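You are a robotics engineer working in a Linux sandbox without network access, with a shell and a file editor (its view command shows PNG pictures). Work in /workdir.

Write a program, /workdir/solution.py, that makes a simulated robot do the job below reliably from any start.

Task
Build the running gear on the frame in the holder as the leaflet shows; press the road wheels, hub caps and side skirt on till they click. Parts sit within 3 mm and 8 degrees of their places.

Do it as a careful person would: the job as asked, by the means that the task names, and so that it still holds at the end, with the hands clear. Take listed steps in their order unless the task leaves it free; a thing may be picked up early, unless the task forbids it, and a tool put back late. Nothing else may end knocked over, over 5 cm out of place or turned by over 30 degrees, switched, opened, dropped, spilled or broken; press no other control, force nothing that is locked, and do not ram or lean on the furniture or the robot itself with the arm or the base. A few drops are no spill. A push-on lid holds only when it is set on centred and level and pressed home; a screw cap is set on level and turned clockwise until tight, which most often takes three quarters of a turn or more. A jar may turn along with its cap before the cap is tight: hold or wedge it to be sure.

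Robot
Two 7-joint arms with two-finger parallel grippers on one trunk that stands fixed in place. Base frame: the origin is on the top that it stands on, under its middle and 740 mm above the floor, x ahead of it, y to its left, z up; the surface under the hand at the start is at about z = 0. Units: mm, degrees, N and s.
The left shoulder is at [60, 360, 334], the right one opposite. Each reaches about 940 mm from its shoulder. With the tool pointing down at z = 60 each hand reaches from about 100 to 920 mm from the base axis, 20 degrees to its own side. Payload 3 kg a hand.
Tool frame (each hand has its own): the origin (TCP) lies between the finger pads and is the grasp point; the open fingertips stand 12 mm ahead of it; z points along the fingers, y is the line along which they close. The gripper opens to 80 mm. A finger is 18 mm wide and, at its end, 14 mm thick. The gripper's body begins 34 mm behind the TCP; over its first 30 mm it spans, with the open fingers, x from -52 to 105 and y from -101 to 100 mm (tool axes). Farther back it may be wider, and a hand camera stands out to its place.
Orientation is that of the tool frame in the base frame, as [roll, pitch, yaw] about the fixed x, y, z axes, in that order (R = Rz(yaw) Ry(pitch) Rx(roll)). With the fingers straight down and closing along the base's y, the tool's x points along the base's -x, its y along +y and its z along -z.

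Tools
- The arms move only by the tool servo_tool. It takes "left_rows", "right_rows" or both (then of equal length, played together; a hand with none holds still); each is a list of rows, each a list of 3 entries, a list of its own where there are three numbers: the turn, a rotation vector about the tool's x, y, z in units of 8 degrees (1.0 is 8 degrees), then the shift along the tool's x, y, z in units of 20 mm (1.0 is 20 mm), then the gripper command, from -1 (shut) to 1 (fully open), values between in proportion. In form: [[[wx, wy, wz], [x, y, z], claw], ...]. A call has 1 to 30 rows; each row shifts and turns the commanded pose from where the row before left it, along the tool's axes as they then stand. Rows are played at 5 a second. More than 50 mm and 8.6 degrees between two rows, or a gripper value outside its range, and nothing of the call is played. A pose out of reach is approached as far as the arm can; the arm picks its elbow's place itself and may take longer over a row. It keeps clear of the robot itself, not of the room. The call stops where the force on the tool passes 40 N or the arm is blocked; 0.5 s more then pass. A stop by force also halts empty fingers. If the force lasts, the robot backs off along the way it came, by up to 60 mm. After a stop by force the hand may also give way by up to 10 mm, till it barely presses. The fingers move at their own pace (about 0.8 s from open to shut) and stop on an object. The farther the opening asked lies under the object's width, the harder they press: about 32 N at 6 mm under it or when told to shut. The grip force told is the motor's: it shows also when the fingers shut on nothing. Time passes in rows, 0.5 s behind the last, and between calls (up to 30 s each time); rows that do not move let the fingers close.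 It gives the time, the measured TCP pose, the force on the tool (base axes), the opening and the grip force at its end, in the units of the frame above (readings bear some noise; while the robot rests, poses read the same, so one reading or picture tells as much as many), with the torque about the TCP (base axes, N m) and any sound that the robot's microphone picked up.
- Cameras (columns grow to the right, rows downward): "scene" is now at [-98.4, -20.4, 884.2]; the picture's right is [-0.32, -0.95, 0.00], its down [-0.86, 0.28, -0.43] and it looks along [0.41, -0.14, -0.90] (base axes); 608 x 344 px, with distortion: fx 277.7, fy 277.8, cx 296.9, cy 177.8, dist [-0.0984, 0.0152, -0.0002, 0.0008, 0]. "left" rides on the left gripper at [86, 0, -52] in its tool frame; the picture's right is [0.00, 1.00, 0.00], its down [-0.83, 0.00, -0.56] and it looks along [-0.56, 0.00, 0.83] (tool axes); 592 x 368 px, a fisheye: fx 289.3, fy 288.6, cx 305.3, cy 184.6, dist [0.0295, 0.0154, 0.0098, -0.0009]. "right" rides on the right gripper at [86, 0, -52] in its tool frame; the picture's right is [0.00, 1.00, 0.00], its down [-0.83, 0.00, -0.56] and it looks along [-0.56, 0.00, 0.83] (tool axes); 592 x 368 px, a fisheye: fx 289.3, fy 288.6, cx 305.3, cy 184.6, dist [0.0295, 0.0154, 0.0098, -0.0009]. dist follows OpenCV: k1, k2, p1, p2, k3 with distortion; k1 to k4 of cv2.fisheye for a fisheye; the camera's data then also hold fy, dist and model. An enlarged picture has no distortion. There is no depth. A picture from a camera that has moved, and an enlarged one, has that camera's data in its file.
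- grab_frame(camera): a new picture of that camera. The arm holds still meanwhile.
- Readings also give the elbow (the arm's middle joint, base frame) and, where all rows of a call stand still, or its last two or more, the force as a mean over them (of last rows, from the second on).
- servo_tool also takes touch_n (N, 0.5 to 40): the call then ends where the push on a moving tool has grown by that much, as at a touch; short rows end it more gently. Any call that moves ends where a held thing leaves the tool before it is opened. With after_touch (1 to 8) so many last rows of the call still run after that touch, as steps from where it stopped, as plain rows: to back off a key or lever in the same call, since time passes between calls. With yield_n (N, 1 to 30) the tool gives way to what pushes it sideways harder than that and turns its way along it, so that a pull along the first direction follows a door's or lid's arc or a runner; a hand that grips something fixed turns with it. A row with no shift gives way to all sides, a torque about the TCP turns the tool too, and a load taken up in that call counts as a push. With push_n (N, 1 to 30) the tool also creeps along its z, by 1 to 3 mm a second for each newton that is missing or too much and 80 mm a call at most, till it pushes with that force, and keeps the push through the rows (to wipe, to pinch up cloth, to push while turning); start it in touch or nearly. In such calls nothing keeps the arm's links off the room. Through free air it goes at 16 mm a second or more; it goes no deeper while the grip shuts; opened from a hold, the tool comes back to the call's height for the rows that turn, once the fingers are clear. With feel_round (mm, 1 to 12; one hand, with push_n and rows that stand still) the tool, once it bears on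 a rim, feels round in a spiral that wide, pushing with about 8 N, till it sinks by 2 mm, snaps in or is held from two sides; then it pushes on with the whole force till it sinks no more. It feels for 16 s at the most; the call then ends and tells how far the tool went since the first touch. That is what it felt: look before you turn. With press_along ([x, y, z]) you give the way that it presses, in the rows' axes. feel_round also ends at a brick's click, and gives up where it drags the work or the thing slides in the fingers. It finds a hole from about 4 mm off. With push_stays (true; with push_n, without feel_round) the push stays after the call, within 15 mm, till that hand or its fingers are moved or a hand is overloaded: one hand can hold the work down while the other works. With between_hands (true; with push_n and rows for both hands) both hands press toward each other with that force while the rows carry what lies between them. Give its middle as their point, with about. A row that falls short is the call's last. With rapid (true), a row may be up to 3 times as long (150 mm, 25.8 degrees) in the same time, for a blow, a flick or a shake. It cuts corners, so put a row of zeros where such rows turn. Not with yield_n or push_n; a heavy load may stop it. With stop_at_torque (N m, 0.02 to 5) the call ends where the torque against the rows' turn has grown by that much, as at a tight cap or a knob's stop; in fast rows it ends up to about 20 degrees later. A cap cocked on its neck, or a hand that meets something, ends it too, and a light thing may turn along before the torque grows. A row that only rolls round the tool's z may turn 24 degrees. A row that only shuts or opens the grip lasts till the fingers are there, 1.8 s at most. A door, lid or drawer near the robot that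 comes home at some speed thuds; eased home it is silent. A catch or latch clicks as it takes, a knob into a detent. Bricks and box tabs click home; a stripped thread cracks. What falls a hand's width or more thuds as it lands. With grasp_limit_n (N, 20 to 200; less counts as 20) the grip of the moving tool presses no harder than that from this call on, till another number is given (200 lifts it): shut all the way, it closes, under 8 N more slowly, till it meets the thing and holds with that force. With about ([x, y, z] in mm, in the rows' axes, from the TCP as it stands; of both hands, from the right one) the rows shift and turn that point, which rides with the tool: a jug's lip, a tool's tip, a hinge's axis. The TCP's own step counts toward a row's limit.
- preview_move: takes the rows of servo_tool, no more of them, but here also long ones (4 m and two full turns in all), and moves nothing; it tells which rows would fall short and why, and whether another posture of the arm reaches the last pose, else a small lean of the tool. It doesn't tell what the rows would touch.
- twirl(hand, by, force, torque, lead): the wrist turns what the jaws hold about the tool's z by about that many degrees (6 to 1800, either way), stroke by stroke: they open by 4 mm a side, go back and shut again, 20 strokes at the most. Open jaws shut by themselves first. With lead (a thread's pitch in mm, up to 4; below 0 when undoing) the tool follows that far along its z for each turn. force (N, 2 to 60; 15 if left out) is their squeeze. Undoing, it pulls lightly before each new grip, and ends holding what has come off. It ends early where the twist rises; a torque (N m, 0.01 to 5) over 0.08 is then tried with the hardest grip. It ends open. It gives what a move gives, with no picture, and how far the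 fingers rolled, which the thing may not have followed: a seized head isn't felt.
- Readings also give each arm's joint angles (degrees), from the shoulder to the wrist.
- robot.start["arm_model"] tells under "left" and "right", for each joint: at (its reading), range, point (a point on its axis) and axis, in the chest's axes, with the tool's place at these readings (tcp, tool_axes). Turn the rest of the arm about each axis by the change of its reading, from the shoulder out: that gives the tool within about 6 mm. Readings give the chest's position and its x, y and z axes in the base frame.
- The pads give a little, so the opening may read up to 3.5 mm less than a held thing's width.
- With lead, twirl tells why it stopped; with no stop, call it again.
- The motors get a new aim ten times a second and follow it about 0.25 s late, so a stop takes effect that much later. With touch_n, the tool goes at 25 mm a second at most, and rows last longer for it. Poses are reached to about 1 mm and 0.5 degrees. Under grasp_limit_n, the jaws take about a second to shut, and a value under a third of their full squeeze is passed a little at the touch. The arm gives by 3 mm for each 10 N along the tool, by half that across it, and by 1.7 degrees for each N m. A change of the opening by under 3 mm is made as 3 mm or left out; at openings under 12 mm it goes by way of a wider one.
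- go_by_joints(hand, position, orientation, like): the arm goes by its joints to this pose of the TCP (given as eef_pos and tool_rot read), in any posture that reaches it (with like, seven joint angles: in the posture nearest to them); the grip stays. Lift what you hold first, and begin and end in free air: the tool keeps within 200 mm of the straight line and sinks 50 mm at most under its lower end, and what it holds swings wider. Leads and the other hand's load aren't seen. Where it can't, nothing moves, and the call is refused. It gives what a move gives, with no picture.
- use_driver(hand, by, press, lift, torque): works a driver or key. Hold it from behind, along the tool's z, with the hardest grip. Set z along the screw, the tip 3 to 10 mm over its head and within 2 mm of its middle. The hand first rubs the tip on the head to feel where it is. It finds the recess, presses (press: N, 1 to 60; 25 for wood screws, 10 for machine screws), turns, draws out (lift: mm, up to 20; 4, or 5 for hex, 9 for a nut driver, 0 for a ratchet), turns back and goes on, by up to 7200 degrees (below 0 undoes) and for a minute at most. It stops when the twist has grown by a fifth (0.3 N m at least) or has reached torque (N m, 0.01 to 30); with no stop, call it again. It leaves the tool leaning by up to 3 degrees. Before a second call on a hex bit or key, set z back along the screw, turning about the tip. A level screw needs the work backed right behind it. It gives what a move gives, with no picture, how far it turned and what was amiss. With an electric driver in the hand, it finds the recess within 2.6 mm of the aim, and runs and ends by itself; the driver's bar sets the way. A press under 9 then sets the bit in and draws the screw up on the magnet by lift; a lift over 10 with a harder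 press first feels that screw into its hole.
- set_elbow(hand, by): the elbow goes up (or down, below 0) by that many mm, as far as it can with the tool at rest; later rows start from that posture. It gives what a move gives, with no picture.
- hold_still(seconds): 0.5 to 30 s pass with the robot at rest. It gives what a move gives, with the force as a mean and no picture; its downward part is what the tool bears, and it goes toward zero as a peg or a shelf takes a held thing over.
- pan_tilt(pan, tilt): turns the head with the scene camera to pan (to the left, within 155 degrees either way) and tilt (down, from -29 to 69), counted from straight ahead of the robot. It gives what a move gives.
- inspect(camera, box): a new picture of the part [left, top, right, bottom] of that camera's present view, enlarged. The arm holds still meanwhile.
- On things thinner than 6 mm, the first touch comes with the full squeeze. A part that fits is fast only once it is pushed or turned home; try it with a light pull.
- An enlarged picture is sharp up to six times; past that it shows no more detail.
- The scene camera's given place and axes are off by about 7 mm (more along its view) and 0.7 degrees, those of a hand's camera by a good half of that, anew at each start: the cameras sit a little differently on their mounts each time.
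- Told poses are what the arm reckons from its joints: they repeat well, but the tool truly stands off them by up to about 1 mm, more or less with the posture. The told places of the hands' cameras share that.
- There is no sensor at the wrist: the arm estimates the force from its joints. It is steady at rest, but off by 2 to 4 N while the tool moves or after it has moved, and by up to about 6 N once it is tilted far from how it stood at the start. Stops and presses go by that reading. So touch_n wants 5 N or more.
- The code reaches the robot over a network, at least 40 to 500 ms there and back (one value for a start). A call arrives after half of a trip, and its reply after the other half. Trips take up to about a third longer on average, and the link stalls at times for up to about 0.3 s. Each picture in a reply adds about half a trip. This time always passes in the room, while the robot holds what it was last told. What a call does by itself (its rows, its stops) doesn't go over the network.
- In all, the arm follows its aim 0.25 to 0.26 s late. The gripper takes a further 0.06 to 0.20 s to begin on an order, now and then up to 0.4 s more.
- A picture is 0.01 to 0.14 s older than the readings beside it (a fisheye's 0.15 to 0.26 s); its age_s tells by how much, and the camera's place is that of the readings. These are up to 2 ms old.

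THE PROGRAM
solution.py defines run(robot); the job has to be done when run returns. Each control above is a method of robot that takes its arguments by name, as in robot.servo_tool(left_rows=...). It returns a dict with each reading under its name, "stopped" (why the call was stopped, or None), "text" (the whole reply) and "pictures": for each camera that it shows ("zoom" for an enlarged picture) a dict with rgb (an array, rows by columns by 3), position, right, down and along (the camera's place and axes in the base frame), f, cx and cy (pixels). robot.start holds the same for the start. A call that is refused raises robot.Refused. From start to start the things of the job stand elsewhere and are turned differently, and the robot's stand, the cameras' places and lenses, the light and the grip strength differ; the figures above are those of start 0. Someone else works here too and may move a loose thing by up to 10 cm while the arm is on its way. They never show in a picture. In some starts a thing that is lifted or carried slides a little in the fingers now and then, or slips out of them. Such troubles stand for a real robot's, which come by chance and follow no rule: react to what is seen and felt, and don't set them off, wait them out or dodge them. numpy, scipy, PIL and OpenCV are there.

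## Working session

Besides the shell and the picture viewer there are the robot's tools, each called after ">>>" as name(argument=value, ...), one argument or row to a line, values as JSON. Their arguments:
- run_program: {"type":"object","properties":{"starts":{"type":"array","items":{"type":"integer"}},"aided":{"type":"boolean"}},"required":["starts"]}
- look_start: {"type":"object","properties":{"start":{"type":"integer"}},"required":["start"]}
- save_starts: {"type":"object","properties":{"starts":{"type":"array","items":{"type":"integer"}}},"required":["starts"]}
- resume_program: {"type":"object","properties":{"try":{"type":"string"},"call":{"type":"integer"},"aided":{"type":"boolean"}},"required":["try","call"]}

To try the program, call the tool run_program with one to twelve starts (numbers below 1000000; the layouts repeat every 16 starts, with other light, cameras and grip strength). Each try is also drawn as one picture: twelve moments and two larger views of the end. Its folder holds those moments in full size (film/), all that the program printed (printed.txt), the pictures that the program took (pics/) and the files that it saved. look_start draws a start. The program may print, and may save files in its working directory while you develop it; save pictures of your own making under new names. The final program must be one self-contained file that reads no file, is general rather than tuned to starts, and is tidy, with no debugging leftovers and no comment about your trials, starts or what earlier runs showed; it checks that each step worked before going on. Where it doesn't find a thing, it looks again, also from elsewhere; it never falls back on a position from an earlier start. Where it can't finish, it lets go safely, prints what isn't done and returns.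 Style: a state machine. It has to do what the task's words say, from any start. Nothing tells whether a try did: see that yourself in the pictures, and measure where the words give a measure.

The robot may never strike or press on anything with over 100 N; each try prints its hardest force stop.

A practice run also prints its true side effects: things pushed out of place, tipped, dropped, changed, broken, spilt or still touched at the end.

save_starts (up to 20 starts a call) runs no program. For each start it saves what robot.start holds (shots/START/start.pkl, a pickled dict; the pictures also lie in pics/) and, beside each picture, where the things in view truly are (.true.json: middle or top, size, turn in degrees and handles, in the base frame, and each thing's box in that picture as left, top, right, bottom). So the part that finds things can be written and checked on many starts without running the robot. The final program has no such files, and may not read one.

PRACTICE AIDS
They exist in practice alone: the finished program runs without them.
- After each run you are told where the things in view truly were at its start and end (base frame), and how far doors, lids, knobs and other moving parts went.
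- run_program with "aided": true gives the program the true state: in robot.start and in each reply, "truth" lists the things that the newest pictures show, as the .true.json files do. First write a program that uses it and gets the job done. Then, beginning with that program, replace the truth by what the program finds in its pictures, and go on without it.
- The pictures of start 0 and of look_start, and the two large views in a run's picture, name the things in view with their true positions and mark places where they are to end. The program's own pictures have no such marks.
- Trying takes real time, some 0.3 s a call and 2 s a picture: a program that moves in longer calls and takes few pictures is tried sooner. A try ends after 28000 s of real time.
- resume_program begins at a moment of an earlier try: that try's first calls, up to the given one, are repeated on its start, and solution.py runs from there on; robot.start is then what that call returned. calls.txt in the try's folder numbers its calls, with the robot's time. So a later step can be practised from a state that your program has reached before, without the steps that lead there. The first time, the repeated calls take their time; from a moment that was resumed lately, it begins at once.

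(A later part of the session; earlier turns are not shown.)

```bash
cd /workdir; cat dev/src/a_geometry.py dev/src/b_vision.py
```

```text
"""Builds the running gear of a model tank on the side frame in its holder.

The order is the leaflet's: road wheels, idler and sprocket, hub caps, track, side skirt.
Units are mm, degrees and N. A pose is (x, y, z, yaw, pitch, roll) in the base frame.
A part's origin is the middle of its underside. The frame's origin lies on the table under
its middle, with y toward its front and x toward its posts.
"""
from collections import Counter
from dataclasses import dataclass, replace
from enum import Enum, auto
from itertools import product

import cv2
import numpy as np
from scipy.spatial.transform import Rotation


# ------------------------------------------------------------------ geometry

def pose(x=0.0, y=0.0, z=0.0, yaw=0.0, pitch=0.0, roll=0.0):
    return np.array([x, y, z, yaw, pitch, roll], float)


def rotation(at):
    return Rotation.from_euler('ZYX', at[3:], degrees=True).as_matrix()


def wrapped(angle, period=360.0):
    return (angle + period / 2) % period - period / 2


def pose_of(position, matrix, near_yaw):
    yaw, pitch, roll = Rotation.from_matrix(matrix).as_euler('ZYX', degrees=True)
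    return pose(*position, near_yaw + wrapped(yaw - near_yaw), pitch, roll)


def to_base(at, points):
    return np.asarray(points, float) @ rotation(at).T + at[:3]


def to_local(at, points):
    return (np.asarray(points, float) - at[:3]) @ rotation(at)


def composed(first, second):
    """The base pose of what stands at `second` as seen from `first`."""
    matrix = rotation(first) @ rotation(second)
    return pose_of(to_base(first, second[:3]), matrix, first[3] + second[3])


def inverted(at):
    return pose_of(to_local(at, np.zeros(3)), rotation(at).T, -at[3])


def at_height(at, z):
    return pose(at[0], at[1], z, *at[3:])


def apart(first, second):
    return float(np.hypot(first[0] - second[0], first[1] - second[1]))


# A contour is an array of rows (x, y, nx, ny): points with their outward normals.

def circle(radius, centre=(0, 0), count=48, between=(0, 360)):
    angles = np.radians(between[0] + (np.arange(count) + 0.5) / count * (between[1] - between[0]))
    normals = np.column_stack([np.cos(angles), np.sin(angles)])
    return np.hstack([centre + radius * normals, normals])


def segment(start, end, spacing):
    """A straight side; its outside lies to the right of the way from start to end."""
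    start, way = np.asarray(start, float), np.subtract(end, start)
    length = np.hypot(*way)
    count = max(2, round(length / spacing))
    points = start + (np.arange(count)[:, None] + 0.5) / count * way
    return np.hstack([points, np.tile([way[1] / length, -way[0] / length], (count, 1))])


def rectangle(half_x, half_y, spacing):
    corners = [(half_x, -half_y), (half_x, half_y), (-half_x, half_y), (-half_x, -half_y)]
    return np.vstack([segment(corners[i - 1], corners[i], spacing) for i in range(4)])


def belt(pulleys, spacing):
    """The taut loop round circles (x, y, radius) that are listed anticlockwise."""
    headings = []
    for (x0, y0, r0), (x1, y1, r1) in zip(pulleys, pulleys[1:] + pulleys[:1]):
        spread = np.arccos((r0 - r1) / np.hypot(x1 - x0, y1 - y0))
        headings.append(np.arctan2(y1 - y0, x1 - x0) - spread)
    pieces = []
    for i, (x, y, radius) in enumerate(pulleys):
        wrap = (headings[i] - headings[i - 1]) % (2 * np.pi)
        between = np.degrees([headings[i - 1], headings[i - 1] + wrap])
        pieces.append(circle(radius, (x, y), max(1, round(2 * wrap * radius / spacing)), between))
        normal = np.array([np.cos(headings[i]), np.sin(headings[i])])
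        x1, y1, r1 = pulleys[(i + 1) % len(pulleys)]
        pieces.append(segment((x, y) + radius * normal, (x1, y1) + r1 * normal, spacing))
    return np.vstack(pieces)


def hollow(contour):
    return contour * [1, 1, -1, -1]


def grown(contour, by):
    return np.hstack([contour[:, :2] + by * contour[:, 2:], contour[:, 2:]])


def raised(contour, z):
    return np.column_stack([contour[:, :2], np.broadcast_to(z, len(contour))])


# ------------------------------------------------------------------ pictures

# Shades are (log R/G, log B/G, width), with the frame's plate balanced to PLATE_SHADE.
PLATE_SHADE = np.array([0.05, -0.15])
SHADES = {
    'tan': (0.06, -0.24, 0.10),
    'olive': (-0.19, -0.29, 0.14),
    'steel': (-0.03, 0.05, 0.14),
    'blue': (-0.40, 0.62, 0.25),
    'red': (0.55, -0.03, 0.22),
}


class View:
    """A picture with its camera, corrected by that camera's mount error and colour cast."""

    def __init__(self, picture, mount=np.zeros(6), cast=np.zeros(2)):
        self.picture, self.cast, self.channels = picture, cast, {}
        self.colour = cv2.GaussianBlur(picture['rgb'].astype(np.float32), (0, 0), 0.6)
        self.size = np.array(self.colour.shape[1::-1])
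        self.focal = np.array([picture['f'], picture.get('fy', picture['f'])])
        self.centre = np.array([picture['cx'], picture['cy']])
        self.remount(mount)

    def remount(self, mount):
        axes = np.array([self.picture[name] for name in ('right', 'down', 'along')], float)
        self.origin = self.picture['position'] + mount[:3] @ axes
        self.axes = rotation(mount) @ axes

    def project(self, points):
        """Pixels of base points; those behind the lens land far outside the picture."""
        x, y, z = np.moveaxis((points - self.origin) @ self.axes.T, -1, 0)
        lens = self.picture.get('dist')
        if self.picture.get('model') == 'fisheye':
            radius = np.hypot(x, y) + 1e-9
            angle = np.minimum(np.arctan2(radius, z), 1.5)
            gain = angle * np.polyval([*lens[::-1], 1], angle ** 2) / radius
            u, v = x * gain, y * gain
        else:
            u, v = x / np.maximum(z, 1e-3), y / np.maximum(z, 1e-3)
            if lens is not None:
                k1, k2, p1, p2, k3 = lens
                square = np.minimum(u * u + v * v, 3.0)
                gain = np.polyval([k3, k2, k1, 1], square)
                u, v = (u * gain + 2 * p1 * u * v + p2 * (square + 2 * u * u),
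                        v * gain + 2 * p2 * u * v + p1 * (square + 2 * v * v))
        return np.stack([u, v], -1) * self.focal + self.centre

    def shows(self, pixels, margin=4):
        return ((pixels > margin) & (pixels < self.size - 1 - margin)).all(-1)

    def shade(self):
        logs = np.log(cv2.GaussianBlur(self.colour, (0, 0), 0.8) + 6)
        return logs[..., [0, 2]] - logs[..., [1]] - self.cast.astype(np.float32)

    def channel(self, name):
        """An image that drops by about 1 where one leaves a region of that name."""
        if name not in self.channels:
            if name in SHADES:
                *middle, width = SHADES[name]
                shade = np.minimum(self.shade(), (SHADES['red'][0], SHADES['blue'][1]))
                image = np.exp(-0.5 * ((shade - middle) ** 2).sum(-1) / width ** 2)
            else:
                image = np.log(self.colour.mean(-1) + 6) / (0.35 if name == 'light' else -0.35)
            self.channels[name] = image.astype(np.float32)
        return self.channels[name]

    @staticmethod
    def sample(image, pixels):
        pixels = np.clip(pixels, -1e4, 1e4).astype(np.float32)
        return cv2.remap(image, pixels, None, cv2.INTER_LINEAR, borderMode=cv2.BORDER_REPLICATE)

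    def plan(self, name, area, z, step):
        """A channel as seen from straight above over area (x0, x1, y0, y1) at height z."""
        x, y = np.meshgrid(np.arange(*area[:2], step), np.arange(*area[2:], step), indexing='ij')
        pixels = self.project(np.stack([x, y, np.full(x.shape, z)], -1))
        return self.sample(self.channel(name), pixels), self.shows(pixels), np.stack([x, y], -1)


@dataclass
class Edge:
    """A level contour of a part, swept along a convex profile of (outward, height) corners.

    A crease lies between a top and a wall, and shows only where the wall faces the eye.
    """
    channel: str
    contour: np.ndarray
    profile: tuple
    is_crease: bool = False

    def seen_from(self, eye):
        """The points of the contour's silhouette in the part's frame, and which of them show."""
        out, z = np.array(self.profile, float).T
        toward = ((eye[:2] - self.contour[:, :2]) * self.contour[:, 2:]).sum(1)
        corner = np.argmax((out - toward[:, None]) / np.maximum(eye[2] - z, 1), axis=1)
        shown = (toward > 0.2 * eye[2]) | (not self.is_crease)
        return raised(grown(self.contour, out[corner, None]), z[corner]), shown


class Tracing:
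    """Where a picture shows one edge of a part that is taken to stand at a given pose."""

    def __init__(self, view, edge, at):
        points, shown = edge.seen_from(to_local(at, view.origin))
        shown &= view.shows(view.project(to_base(at, points)))
        self.view, self.channel, self.points = view, edge.channel, points[shown]
        outward = raised(edge.contour[shown, 2:], 0.0)
        pixels = self.pixels(at)
        across = view.project(to_base(at, self.points + 0.1 * outward)) - pixels
        along = view.project(to_base(at, self.points + 0.1 * np.cross(outward, [0, 0, 1]))) - pixels
        self.along = along / np.linalg.norm(along, axis=1, keepdims=True)
        normals = self.along[:, ::-1] * [1, -1]
        self.normals = normals * np.sign((normals * across).sum(1, keepdims=True))
        self.scale = view.focal[0] / np.linalg.norm(to_base(at, self.points) - view.origin, axis=1)

    def pixels(self, at):
        return self.view.project(to_base(at, self.points))

    def contrast(self, pixels, span):
        """How much the channel drops across the edge at each of the pixels, from 0 to 1."""
        image, step = self.view.channel(self.channel), (self.normals * span[:, None])[:, None]
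        drop = self.view.sample(image, pixels - step) - self.view.sample(image, pixels + step)
        return np.clip(drop, 0, 1)

    def follow(self, at, reach):
        """Finds the sharpest fitting edge within reach (mm) of each point."""
        start, limit = self.pixels(at), np.maximum(reach * self.scale, 1.6)
        offsets = np.arange(-np.ceil(limit.max()) - 1.5, np.ceil(limit.max()) + 1.6, 0.5)
        line = start[:, None] + offsets[:, None] * self.normals[:, None]
        colours = sum(self.view.sample(self.view.colour, line + side * self.along[:, None])
                      for side in (-1, 0, 1))
        slope = np.linalg.norm(colours[:, 2:] - colours[:, :-2], axis=-1)
        before, here, after = slope[:, :-2], slope[:, 1:-1], slope[:, 2:]
        offsets, line = offsets[2:-2], line[:, 2:-2]
        contrast = self.contrast(line, np.clip(0.3 * self.scale, 1.7, 3.0))
        nearness = np.clip(1.5 - np.abs(offsets) / limit[:, None], 0, 1)
        worth = (here >= before) & (here > after) & (nearness > 0.5)
        worth = worth * contrast * nearness * np.sqrt(here)
        best = np.arange(len(start)), worth.argmax(1)
        bend = np.minimum(before - 2 * here + after, -1e-6)[best]
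        offset = offsets[best[1]] + 0.25 * np.clip((before - after)[best] / bend, -1, 1)
        self.targets = start + offset[:, None] * self.normals
        self.trust = (worth[best] > 0) * np.clip(4 * contrast[best] - 0.6, 0, 1)
        return self

    def misfit(self, at):
        """The distance of each point from its edge, in units of the expected error."""
        miss = ((self.pixels(at) - self.targets) * self.normals).sum(1)
        return miss / np.hypot(0.35, 0.12 * self.scale)


def tracings(view, edges, at):
    every = (Tracing(view, edge, at) for edge in edges)
    return [tracing for tracing in every if len(tracing.points)]


def best_shift(view, edges, at, span):
    """The pose within span (mm) of `at`, at its height and turn, where the edges fit best."""
    ticks, step = np.linspace(-span, span, 21, retstep=True)
    shifts = np.stack(np.meshgrid(ticks, ticks, [0.0]), -1).reshape(-1, 3)
    score = -1e-3 * np.linalg.norm(shifts, axis=1)
    for tracing in tracings(view, edges, at):
        pixels = view.project(to_base(at, tracing.points)[:, None] + shifts)
        score += tracing.contrast(pixels, np.maximum(0.7 * step * tracing.scale, 1.5)).sum(0)
    return at + pose(*shifts[np.argmax(score)])


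def adjust(views, edges, prior, spread, span, reaches, arrange=lambda values: values):
    """Fits values, which `arrange` turns into a pose, so that the edges meet the pictures.

    Each picture is first searched within span (mm); then the edges are followed within each
    of the reaches in turn. Values with a spread of 0 stay at their prior. Returns the values,
    the share of the points in view that lie on an edge, and the share that is in view.
    """
    values, free = np.array(prior, float), np.flatnonzero(spread)
    weight = 1 / np.square(np.asarray(spread, float)[free])
    for reach in reaches:
        at, traced = arrange(values), []
        for view in views:
            start = best_shift(view, edges, at, span) if span else at
            traced += [tracing.follow(start, reach) for tracing in tracings(view, edges, start)]
        if not traced:
            return values, 0.0, 0.0

        def misfits(trial):
            trial_at = arrange(trial)
            return np.concatenate([tracing.misfit(trial_at) for tracing in traced])

        misfit, trust = misfits(values), np.concatenate([tracing.trust for tracing in traced])
        nudges = 0.01 * np.eye(len(values))[free]
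        slopes = np.column_stack([(misfits(values + nudge) - misfit) / 0.01 for nudge in nudges])
        change = np.zeros(len(free))
        for tolerance in np.geomspace(5 * (reach + span), 2.5, 8):
            say = trust / (1 + ((misfit + slopes @ change) / tolerance) ** 2) ** 2
            weighted = slopes.T * say * min(1, 30 / len(say))
            pull = weighted @ misfit + weight * (values - prior)[free]
            change = -np.linalg.solve(weighted @ slopes + np.diag(weight), pull)
        values[free] += change
        span = 0
    arrange(values)
    support = np.mean(trust * (np.abs(misfit + slopes @ change) < 2.5))
    return values, support, len(trust) / len(views) / sum(len(edge.contour) for edge in edges)
```

```bash
cd /workdir; cat dev/src/c_parts.py
```

```text
# ------------------------------------------------------------------ the kit

WHEEL_PINS = [(-11, y) for y in (-100, -60, -20, 20, 60, 100)]
IDLER_PIN, SPROCKET_PIN = (1, 139), (1, -139)
POSTS = [(29, 85), (29, -85)]
SKIRT_HOLES = [(9, 85), (9, -85)]
MAT_TOP, TRAY_FLOOR, PLATE_TOP = 2.0, 6.0, 13.0
WHEEL_PIN_TOP, END_PIN_TOP, POST_TOP = 26.2, 37.2, 42.0


@dataclass(eq=False)
class Kind:
    """The shape and looks of a thing.

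    Its stencil names a channel and the distances from the outline at which that channel is
    high and at which it is low. Its turns are the yaws that the stencil can't tell apart.
    It counts as seen where the share `least` of its edges in view is found.
    """
    name: str
    outline: np.ndarray
    height: float
    stencil: tuple
    edges: list
    turns: tuple = (0,)
    least: float = 0.72

    def __post_init__(self):
        self.width, self.length = np.ptp(self.outline[:, :2], axis=0)
        self.is_round = self.length < 1.1 * self.width


def flat(channel, contour, z):
    return Edge(channel, contour, ((0, z),))


def swing_arm(pin):
    """The light arm that is moulded on the frame beside a road wheel's pin."""
    corners = [(8.5, -2.45, 0), (18.9, -2.45, 0), (18.9, 2.45, 0), (8.5, 2.45, 0)]
    corners = to_base(pose(*pin, yaw=40.3), corners)[:, :2]
    return np.vstack([segment(corners[i], corners[i + 1], 2) for i in range(3)])


def tooth(yaw):
    corners = [(12.1, -1.7, 0), (13.8, -1.4, 0), (13.8, 1.4, 0), (12.1, 1.7, 0)]
    corners = to_base(pose(yaw=yaw), corners)[:, :2]
    return np.vstack([segment(corners[i], corners[i + 1], 2) for i in range(3)])


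def track_loop(thickness, spacing):
    """The track's inner face, or the loop that lies that thickness outside it."""
    pulleys = [(7, -139, 15), (7, 139, 15), (-5, 100, 17), (-5, -100, 17)]
    return belt([(x, y, radius + thickness) for x, y, radius in pulleys], spacing)


PLATE = rectangle(36.9, 164.8, 8)
FRAME = Kind('frame', PLATE, PLATE_TOP, ('tan', (-25, -15, -6), (5, 10, 18)), [
    flat('light', PLATE, PLATE_TOP),
    flat('light', np.vstack([swing_arm(pin) for pin in WHEEL_PINS]), 13.6),
    flat('light', np.vstack([circle(1.8, pin, 6) for pin in WHEEL_PINS]), WHEEL_PIN_TOP),
], turns=(0, 180))

WHEEL = Kind('road wheel', circle(16), 16, ('light', (-12, -9, -6), (-1.5,)), [
    flat('light', circle(13.0), 16),
])

IDLER = Kind('idler', circle(14), 16, ('olive', (-8, -5, -2), (10, 14)), [
    Edge('dark', circle(14), ((-1.2, 16), (0, 14.8), (0, 0.4), (-0.4, 0))),
    flat('light', hollow(circle(3.25, count=24)), 16),
])

SPROCKET = Kind('sprocket', circle(14), 16, ('steel', (-7, -4), (10, 14)), [
    flat('light', hollow(circle(4.9, count=36)), 16),
    flat('light', np.vstack([tooth(yaw) for yaw in range(0, 360, 30)]), 15.6),
], turns=(-10, -5, 0, 5, 10, 15))

CAP = Kind('hub cap', circle(7.5), 11, ('red', (-5, -2), (9,)), [
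    Edge('red', circle(7.5), ((-7, 11), (-3.5, 10.5), (0, 8.8), (0, 0))),
])

TRACK = Kind('track', track_loop(4.5, 6), 18, ('dark', (-2.5,), (-20, 14)), [
    Edge('dark', hollow(track_loop(0, 4)), ((0, 18), (0, 0))),
    Edge('light', hollow(track_loop(0, 6)), ((0, 18),), is_crease=True),
], turns=(0, 180), least=0.6)

SKIRT = Kind('side skirt', rectangle(17, 118, 5), 9, ('tan', (-3, -8), (7, 12)), [
    flat('light', rectangle(17, 118, 5), 9),
    flat('light', np.vstack([hollow(circle(3.75, hole, 20)) for hole in SKIRT_HOLES]), 9),
], turns=(0, 180))

TRAY = Kind('tray', rectangle(85, 135, 4), 11, ('blue', (-3, -9), (3, 9)), [
    Edge('blue', rectangle(85, 135, 10), ((0, 11), (0, 4))),
], least=0.45)

# The leaflet is known by the foot of its face, which leans back.
LEAFLET_LEAN, LEAFLET_TOP = 0.53, 265
LEAFLET = Kind('leaflet', rectangle(30, 210, 10), 0, ('steel', (-2, -6, -12), (4, 8, 14)), [
    flat('steel', segment((-26, 200), (-26, -200), 8), 0),
])

ROUND_KINDS = (WHEEL, IDLER, SPROCKET, CAP)


# ------------------------------------------------------------------ finding things

def likely_places(view, kind, area, floor, count):
    """The best few poses of the kind's stencil within the area, taken to lie on that floor."""
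    step = 1.5 if kind.is_round else 3.0
    channel, highs, lows = kind.stencil
    image, shown, places = view.plan(channel, area, floor + kind.height, step)
    if not shown.any():
        return []
    image = cv2.GaussianBlur(np.where(shown, image, np.median(image[shown])), (0, 0), 0.7)
    half = int((np.hypot(kind.width, kind.length) / 2 + 1.5 * max(lows)) / step) + 2
    yaws = [0] if kind.is_round else range(-90, 270 if kind is TRACK else 90, 3)
    scores = []
    for yaw in yaws:
        kernel = np.zeros((2 * half + 1, 2 * half + 1), np.float32)
        for distances, sign in ((highs, 1), (lows, -1)):
            points = np.vstack([raised(grown(kind.outline, by), 0) for by in distances])
            cells = np.rint(to_base(pose(yaw=yaw), points)[:, :2] / step).astype(int) + half
            np.add.at(kernel, tuple(cells.T), sign / len(cells))
        scores.append(cv2.filter2D(image, -1, kernel, borderType=cv2.BORDER_REPLICATE))
    score, turn, found = np.max(scores, 0), np.argmax(scores, 0), []
    while len(found) < count and score.max() > 0.15:
        cell = np.unravel_index(score.argmax(), score.shape)
        found.append(pose(*places[cell], floor, yaws[turn[cell]]))
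        score[np.linalg.norm(places - places[cell], axis=-1) < 0.8 * kind.width] = 0
    return found


def lowered(view, kind, at, floor):
    """The pose on that floor at which the thing's top shows where it does at `at`."""
    top = at[:3] + (0, 0, kind.height)
    top = top + (top - view.origin) * (floor - at[2]) / (top[2] - view.origin[2])
    return pose(top[0], top[1], floor, *at[3:])


def fit_thing(view, kind, guess, spread, span, turns=None, arrange=lambda values: values):
    """The best of the fits that begin at the guess, turned each way that it may lie."""
    reaches = (2, 1, 0.5, 0.3) if kind.is_round else (5, 3, 1.5, 0.8, 0.5)
    spread = np.multiply(spread, [1, 1, 1, len(kind.turns) > 1 or not kind.is_round, 1, 1])
    fits = [adjust([view], kind.edges, guess + pose(yaw=turn), spread, span, reaches, arrange)
            for turn in turns or kind.turns]
    return max(fits, key=lambda fit: fit[1])


def find(views, kind, area, floor_at, count):
    """Poses of the things of a kind that lie in the area, the best seen first."""
    found, spread = [], (20, 20, 0.2 if kind.is_round else 0, 6, 0, 0)
    for view in views:
        for place in likely_places(view, kind, area, MAT_TOP, count):
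            guess = lowered(view, kind, place, floor_at(place))
            at, support, in_view = fit_thing(view, kind, guess, spread, 5 if kind.is_round else 12)
            if support > kind.least and in_view > 0.4:
                found.append((support + 0.2 * in_view, at))
    kept = []
    for _, at in sorted(found, key=lambda fit: -fit[0]):
        if all(apart(at, other) > 0.7 * kind.length for other in kept):
            kept.append(at)
    return kept


def colour_cast(view, frame):
    """The camera's colour cast, as the frame's plate shows it."""
    pixels = view.project(to_base(frame, raised(grown(PLATE, -12), PLATE_TOP)))
    shades = view.sample(view.shade(), pixels[None, view.shows(pixels)])[0]
    return view.cast + np.median(shades, 0) - PLATE_SHADE


def calibrate(pictures, frame, frame_spread, mount_spread):
    """Fits the frame's pose and the camera's mount error to pictures of the bare frame."""
    views = [View(picture) for picture in pictures]

    def arrange(values):
        for view in views:
            view.remount(values[6:])
        return values[:6]

    values, support, _ = adjust(views, FRAME.edges, np.r_[frame, np.zeros(6)],
                                np.r_[frame_spread, mount_spread], 25, (5, 4, 3, 2, 1, 0.5, 0.5), arrange)
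    cast = np.mean([colour_cast(view, values[:6]) for view in views], 0)
    return values[:6], values[6:], cast, support
```

```bash
cd /workdir; cat dev/src/d_arm.py dev/src/e_table.py
```

```text
# ------------------------------------------------------------------ the arms

TOOL_DOWN = np.diag([-1.0, 1.0, -1.0])
FINGERTIP = 12.0
GIVE = 0.33  # mm that the arm yields along the tool for each N


class Arm:
    """One arm. In its hand's frame z is up, the fingers close along y, and the camera is at -x."""

    def __init__(self, robot, name):
        self.robot, self.name = robot, name
        self.side = 1 if name == 'left' else -1
        shoulder = robot.start['arm_model'][name]['point'][0]
        self.base = np.add(robot.start['chest position'], shoulder)[:2]
        self.aim = pose()
        self.read(robot.start)
        self.aim, self.opening = self.at.copy(), min(self.gap, 80.0)
        self.mount, self.cast, self.frame = np.zeros(6), np.zeros(2), None
        self.easy_yaw, self.is_parked, self.clicks = -90 * self.side, False, 0

    def winding(self, at):
        """How far the hand is turned inward from pointing away from the arm's base."""
        azimuth = np.degrees(np.arctan2(at[1] - self.base[1], at[0] - self.base[0]))
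        return wrapped(self.side * (azimuth - at[3]) - 45) + 45, azimuth

    def unwound(self, at):
        """The same pose, with the yaw that the wrist gets to without passing its stop."""
        winding, azimuth = self.winding(at)
        return pose(*at[:3], azimuth - self.side * winding, *at[4:])

    def may_take(self, at):
        return 252 < apart(at, self.base) < 850 and -112 < self.winding(at)[0] < 204

    def read(self, reply):
        tool = Rotation.from_euler('xyz', reply[self.name + '_tool_rot'], degrees=True)
        self.at = pose_of(reply[self.name + '_eef_pos'], tool.as_matrix() @ TOOL_DOWN, self.aim[3])
        self.gap = reply[self.name + '_finger_gap']
        self.is_twisted = abs(reply[self.name + '_joint angles'][2]) > 50

    def rows(self, stops, pace, swing):
        """Rows that lead from the present aim through the stops in straight lines."""
        rows, here = [], self.aim
        for stop in stops:
            way = stop - here
            count = max(1, np.linalg.norm(way[:3]) / pace, np.linalg.norm(way[3:]) / swing)
            for step in np.linspace(here, stop, int(np.ceil(count)) + 1)[1:]:
                axes = rotation(here) @ TOOL_DOWN
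                turn = Rotation.from_matrix(axes.T @ rotation(step) @ TOOL_DOWN)
                rows.append([(turn.as_rotvec(degrees=True) / 8).tolist(),
                             ((step - here)[:3] @ axes / 20).tolist(), self.opening / 40 - 1])
                here = step
        return rows

    def play(self, rows, **options):
        for first in range(0, len(rows), 30):
            reply = self.robot.servo_tool(**{self.name + '_rows': rows[first:first + 30]}, **options)
            self.clicks += 'snap' in str(reply.get('heard'))
            if reply['stopped']:
                break
        return reply

    def go(self, *stops, pace=45.0, swing=8.0, rest=1, **options):
        """Moves through the stops, and tells whether the hand got to the last."""
        moving = np.ptp([self.aim, *stops], axis=0) > 1e-6
        reply = self.play(self.rows([*stops] + [stops[-1]] * rest, pace, swing), **options)
        self.aim = stops[-1].copy()
        self.read(reply)
        astray = np.abs(self.at - self.aim) > (3, 3, 4, 1, 1, 1)
        if reply['stopped']:
            astray |= moving
        self.aim[astray] = self.at[astray]
        return not (reply['stopped'] or astray.any())

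    def swing_to(self, goal):
        """Goes to a pose in free air by the joints, into the posture with the elbow on top."""
        winding, azimuth = self.winding(goal)
        tool = Rotation.from_matrix(rotation(goal) @ TOOL_DOWN).as_euler('xyz', degrees=True)
        reply = self.robot.go_by_joints(hand=self.name, position=goal[:3].tolist(), orientation=tool.tolist(),
                                        like=[-self.side * azimuth, 0, 0, 140, 0, 45, -winding])
        self.aim = self.unwound(goal)
        self.read(reply)
        if reply['stopped']:
            self.aim = self.at.copy()
        return not reply['stopped']

    def rise_to(self, z, **options):
        return self.go(at_height(self.aim, z), **options)

    def touch_down(self, z, force=7.0, pace=3.0):
        """Goes down to z or until it touches something, and tells whether it did touch."""
        return not self.rise_to(z, pace=pace, rest=0, touch_n=force)

    def settle(self, goal, tolerance):
        """Steers the hand to where it reads the goal; its joints stick by about a millimetre."""
        for _ in range(5):
            miss = goal - self.at
            if (np.abs(miss) <= tolerance).all():
                break
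            self.go(self.aim + miss * (np.abs(miss) > np.divide(tolerance, 2)))

    def press(self, force, *stops, rest=8, **options):
        """Pushes down with a force, through any stops, and then takes the push off again."""
        end = stops[-1] if stops else self.aim
        reply = self.play(self.rows([*stops] + [end] * rest, 4.0, 1.0), push_n=force, **options)
        self.aim = end.copy()
        self.read(reply)
        if reply['stopped'] or 'feel_round' in options:
            self.aim[:2] = self.at[:2]
        depth = self.at[2]
        self.aim[2] = depth - GIVE * max(0.0, reply[self.name + '_force'][2])
        self.rise_to(depth, pace=5.0, rest=0)
        return depth

    def grip(self, opening):
        self.opening = opening
        self.read(self.play(self.rows([self.aim], 1.0, 1.0)))

    def reaches(self, *stops):
        rows = self.rows(stops, 200.0, 45.0)
        return 'every row is in reach' in self.robot.preview_move(**{self.name + '_rows': rows})['text']

    def picture(self):
        return self.robot.grab_frame(camera=self.name)['pictures'][self.name]

    def view(self):
        return View(self.picture(), self.mount, self.cast)

    def close_view(self):
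        """An enlarged view of what lies between the fingers."""
        wide = View(self.robot.start['pictures'][self.name], self.mount)
        middle = wide.project(np.array(self.robot.start[self.name + '_eef_pos']))
        corner = np.minimum(middle - (90, 60), wide.size - (180, 130)).astype(int)
        picture = self.robot.inspect(camera=self.name, box=[*corner.tolist(), *(corner + (180, 130)).tolist()])
        return View(picture['pictures']['zoom'], self.mount, self.cast)


# ------------------------------------------------------------------ the table

@dataclass(eq=False)
class Part:
    kind: Kind
    at: np.ndarray


@dataclass(eq=False)
class Seat:
    """A place on the frame. The part meets it with its underside at the height `entry`."""
    name: str
    kind: Kind
    place: np.ndarray
    entry: float
    force: float
    clicks: bool
    is_filled: bool = False


def seats_in_order():
    wheels = sorted(enumerate(WHEEL_PINS[::-1], 1), key=lambda item: (item[1][1] < 0, abs(item[1][1])))
    return [
        *(Seat(f'road wheel {number}', WHEEL, pose(*pin, 15), WHEEL_PIN_TOP, 25, True)
          for number, pin in wheels),
        Seat('sprocket', SPROCKET, pose(*SPROCKET_PIN, 15), END_PIN_TOP, 8, False),
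        Seat('idler', IDLER, pose(*IDLER_PIN, 15), END_PIN_TOP, 8, False),
        Seat('front hub cap', CAP, pose(*IDLER_PIN, 31.5), END_PIN_TOP, 16, True),
        Seat('rear hub cap', CAP, pose(*SPROCKET_PIN, 31.5), END_PIN_TOP, 16, True),
        Seat('track', TRACK, pose(-6, 0, 14), 31, 8, False),
        Seat('side skirt', SKIRT, pose(20, 0, 33), POST_TOP, 30, True),
    ]


# Obstacles are rows (x, y, top): points with all that lies below them taken as solid.

def obstacle_of(kind, at):
    return to_base(at, np.vstack([raised(kind.outline, kind.height), (0, 0, kind.height)]))


HOLDER = np.vstack([
    raised(rectangle(50.3, 178, 4), 8), raised(rectangle(12, 200, 5), 10),
    raised(rectangle(42.7, 170.6, 4), PLATE_TOP + 0.5),
    *(raised(circle(3, pin, 8), WHEEL_PIN_TOP) for pin in WHEEL_PINS),
    *(raised(circle(4, pin, 8), END_PIN_TOP) for pin in (IDLER_PIN, SPROCKET_PIN)),
    *(raised(circle(6, post, 16), POST_TOP) for post in POSTS),
])

LEAFLET_FACE = np.array([(-30 + LEAFLET_LEAN * z, y, z) for y in np.linspace(-215, 215, 30)
                         for z in (*range(0, 90, 3), *range(90, LEAFLET_TOP + 10, 10))])

HEAD_POLE = raised(rectangle(65, 35, 6), 900)


class Table:
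    """What is known of the things on the table."""

    def __init__(self, frame, arms):
        self.frame, self.seats = frame, seats_in_order()
        self.robot_body = np.vstack([HEAD_POLE, *(raised(circle(100, arm.base), 400) for arm in arms)])
        self.leaflet, self.trays, self.loose = None, [], []

    def area(self):
        return 70, self.frame[0] + 320, self.frame[1] - 640, self.frame[1] + 600

    def floor(self, at):
        """The height of what a part lies on there."""
        def lies_on(kind, place):
            return (np.abs(to_local(place, at[:3])[:2]) < (kind.width / 2, kind.length / 2)).all()

        if lies_on(FRAME, self.frame):
            return PLATE_TOP
        return TRAY_FLOOR if any(lies_on(TRAY, tray) for tray in self.trays) else MAT_TOP

    def wanted(self):
        return Counter(seat.kind for seat in self.seats if not seat.is_filled)

    def note(self, views, area, kinds):
        """Records the loose parts of these kinds that the views show, and returns them."""
        seen = [Part(kind, at) for kind in kinds
                for at in find(views, kind, area, self.floor, self.wanted()[kind] + 2)
                if self.may_lie(kind, at)]
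        for part in seen:
            only_one = sum(seat.kind is part.kind for seat in self.seats) == 1
            self.loose = [other for other in self.loose if other in seen
                          or not (apart(other.at, part.at) < 12 or only_one and other.kind is part.kind)]
            if not (only_one and any(other.kind is part.kind for other in self.loose)):
                self.loose.append(part)
        return [part for part in seen if part in self.loose]

    def may_lie(self, kind, at):
        """Rules out parts that are already built in, and those that the leaflet pictures."""
        if self.leaflet is not None:
            x, y, _ = to_local(self.leaflet, at[:3])
            if x > -30 and abs(y) < 270:
                return False
        return all(apart(at, to_base(self.frame, seat.place[:3])) > 14
                   for seat in self.seats if seat.is_filled and seat.kind is kind)

    def obstacles(self, but=None):
        points = [self.robot_body, to_base(self.frame, HOLDER)]
        points += [obstacle_of(seat.kind, composed(self.frame, seat.place))
                   for seat in self.seats if seat.is_filled]
        points += [obstacle_of(TRAY, tray) for tray in self.trays]
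        points += [obstacle_of(part.kind, part.at) for part in self.loose if part is not but]
        if self.leaflet is not None:
            points.append(to_base(self.leaflet, LEAFLET_FACE))
        return np.vstack(points)


# Shapes are rows (x0, x1, half width, bottom): boxes that are open toward the top.

def hand_shape(opening):
    return np.array([(-9, 9, opening / 2 + 14, -FINGERTIP), (-10.5, 10.5, opening / 2 + 26, 7),
                     (-35, 35, 93, 34), (-35, 35, 101, 44), (-105, 52, 25, 34)])


def clearance(shape, at, obstacles):
    """The room that the shape has at that pose, up to 30 mm; below 0 where it collides."""
    near = obstacles[(np.abs(obstacles[:, :2] - at[:2]) < np.abs(shape[:, :3]).max() + 70).all(1)]
    x, y, z = to_local(at, near).T[..., None]
    x0, x1, half_width, bottom = shape.T
    room = np.maximum(np.maximum(x0 - x, x - x1), np.maximum(np.abs(y) - half_width, bottom - z))
    return room.min(initial=30.0)


def route(table, start, goal, shape):
    """Stops from one raised pose to another: straight, or by way of the lane before the frame."""
    obstacles, z = table.obstacles(), max(min(start[2], 200), min(goal[2], 200))
    routes = [[goal]]
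    for x in table.frame[0] - np.array([60, 35, 10]):
        leave, arrive = pose(x, start[1], z, *start[3:]), pose(x, goal[1], z, *goal[3:])
        turn = [pose(x, table.frame[1], z, *at[3:]) for at in (start, goal)]
        routes += [[leave, goal], [arrive, goal], [leave, arrive, goal], [leave, *turn, arrive, goal]]

    def room(stops):
        poses = [at for here, there in zip([start] + stops, stops) for at in np.linspace(
            here, there, int(np.linalg.norm((there - here) * (1, 1, 1, 3, 0, 0)) / 15) + 2)]
        return min(clearance(shape, at, obstacles) for at in poses)

    enough = min(12.0, clearance(shape, start, obstacles), clearance(shape, goal, obstacles)) - 0.5
    return next((stops for stops in routes if room(stops) > enough), None) or max(routes, key=room)


# ------------------------------------------------------------------ planning

@dataclass(frozen=True)
class Handling:
    """How a kind is held: the TCP's height over its underside and the gap that it leaves.

    A long part is held off its middle by one of the offsets, so that the camera sees an end.
    """
    height: float
    gap: float
    offsets: tuple = (0,)


HANDLING = {
    WHEEL: Handling(14.5, 30.8), IDLER: Handling(14.5, 27), SPROCKET: Handling(14.5, 26.8),
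    CAP: Handling(14.5, 13.9), TRACK: Handling(14.5, 52.8, (50, 40, 58, 30)),
    SKIRT: Handling(13.5, 33, (15, 8, 25)),
}
LEAST_ROOM = 2.5


class Purpose(Enum):
    SEAT = auto()
    STAGE = auto()
    DRAG = auto()


@dataclass(eq=False)
class Plan:
    """An arm takes a part at `grip`, a pose in the part's frame, and brings it to the goal.

    The hand may lean sideways by a few degrees while it takes the part, to gain room.
    """
    purpose: Purpose
    arm: Arm
    part: Part
    grip: np.ndarray
    lean: float
    opening: float
    room: float
    goal: np.ndarray = None

    def hand(self, at):
        return self.arm.unwound(composed(at, self.grip))

    def start(self):
        return leaning(self.hand(self.part.at), self.lean)

    def cost(self):
        start, kind, arm = self.start(), self.part.kind, self.arm
        offset = HANDLING[kind].offsets[0] * (self.purpose is Purpose.SEAT)
        return (4 * max(0, 6 - self.room) - self.room / 10 + 3 * (self.opening < kind.width + 12) + abs(self.lean)
                + abs(np.hypot(*self.grip[:2]) - offset) / 5 + abs(start[3] - arm.easy_yaw) / 15
                + (apart(start, arm.base) + apart(start, self.goal)) / 60 + 2 * arm.is_parked)


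def leaning(hand, lean):
    return hand + pose(z=abs(lean) / 4, roll=lean)


def grasps(purpose, arms, part, offsets, obstacles):
    """The ways to take the part that leave the hand some room."""
    kind = part.kind
    yaws, leans = (range(0, 360, 15), [0]) if kind.is_round else ((-90, 90), (0, 4, -4))
    for yaw, offset, lean in product(yaws, offsets, leans):
        grip = composed(pose(yaw=yaw), pose(-offset, 0, HANDLING[kind].height))
        hand = leaning(composed(part.at, grip), lean)
        takers = [arm for arm in arms if arm.may_take(hand)]
        for opening in kind.width + np.array([16, 10, 6]) if takers else ():
            room = clearance(hand_shape(opening), hand, obstacles)
            if room > LEAST_ROOM:
                yield from (Plan(purpose, arm, part, grip, lean, opening, room) for arm in takers)
            if room > 6:
                break


def seating_plans(table, arms, part, seat, obstacles):
    """Plans that bring the part straight to its seat, with the hand at its easy yaw there."""
    place = composed(table.frame, seat.place)
    for plan in grasps(Purpose.SEAT, arms, part, HANDLING[part.kind].offsets, obstacles):
        plan.goal = pose(*place[:3], plan.arm.easy_yaw - plan.grip[3]) if part.kind.is_round else place
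        if abs(plan.hand(plan.goal)[3] - plan.arm.easy_yaw) < 45:
            yield plan


def free_places(table, part, shifts, turns, obstacles):
    """Poses off the frame where the part would lie clear of other things, the nearest first."""
    kind = part.kind
    shape = np.array([(-kind.width / 2, kind.width / 2, kind.length / 2, -1)])
    changes = sorted(product(shifts, turns), key=lambda change: np.hypot(*change[0]) + abs(change[1]))
    for (x, y), turn in changes:
        at = pose(part.at[0] + x, part.at[1] + y, 0, part.at[3] + turn)
        at[2] = table.floor(at)
        if at[2] < PLATE_TOP and clearance(shape, at, obstacles) > 8:
            yield at


def lane_shifts(table, part):
    """Shifts that bring a part to the lane between the robot and the frame."""
    return [table.frame[:2] - part.at[:2] + shift
            for shift in product(range(-190, -100, 20), range(-60, 61, 30))]


def staging_plans(table, arms, part, seat, obstacles):
    """Plans that lay a long part down again where it can be taken as its seat needs it."""
    offsets = np.linspace(-0.3, 0.3, 7) * part.kind.length
    plans = list(grasps(Purpose.STAGE, arms, part, offsets, obstacles))
    turns = wrapped(table.frame[3] - part.at[3] + np.array([0, 25, -25, 155, -155]))
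    for at in free_places(table, part, lane_shifts(table, part), turns, obstacles) if plans else ():
        onward = seating_plans(table, arms, Part(part.kind, at), seat, obstacles)
        if any(plan.room > 12 and plan.arm.winding(plan.start())[0] < 190 for plan in onward):
            fitting = [replace(plan, goal=at) for plan in plans if plan.arm.may_take(plan.hand(at))
                       and clearance(hand_shape(plan.opening), plan.hand(at), obstacles) > 6]
            if fitting:
                return fitting
    return []


def dragging_plans(table, arms, part, obstacles):
    """Plans that slide a flat part by two fingertips on its top to where the hand has more room."""
    def room(at):
        plans = grasps(Purpose.SEAT, arms, Part(part.kind, at), HANDLING[part.kind].offsets[:1], obstacles)
        return min(9, max((plan.room for plan in plans), default=0)) - apart(at, part.at) / 100

    shifts = [(x, 0) for x in range(-70, 70, 2)]
    skew = wrapped(table.frame[3] - part.at[3], 180)
    goal = max(free_places(table, part, shifts, [skew], obstacles), key=room, default=part.at)
    if room(part.at) > 3.5 or room(goal) < LEAST_ROOM:
        return
    for arm, yaw, x in product(arms, (0, 180), (0, -8)):
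        grip = composed(pose(yaw=yaw), pose(x, 0, part.kind.height + FINGERTIP))
        hand = composed(part.at, grip)
        hand_room = clearance(hand_shape(80), hand, obstacles)
        if arm.may_take(hand) and hand_room > LEAST_ROOM:
            yield Plan(Purpose.DRAG, arm, part, grip, 0, 80.0, hand_room, goal)


def plans_for(table, arms, seat):
    """Plans toward filling the seat, the best first."""
    def best(plans):
        return sorted(plans, key=Plan.cost)[:6]

    parts = [(part, table.obstacles(but=part)) for part in table.loose if part.kind is seat.kind]
    yield from best(plan for part, obstacles in parts
                    for plan in seating_plans(table, arms, part, seat, obstacles))
    for part, obstacles in parts:
        if part.kind is SKIRT:
            yield from best(dragging_plans(table, arms, part, obstacles))
        if not part.kind.is_round:
            yield from best(staging_plans(table, arms, part, seat, obstacles))
```

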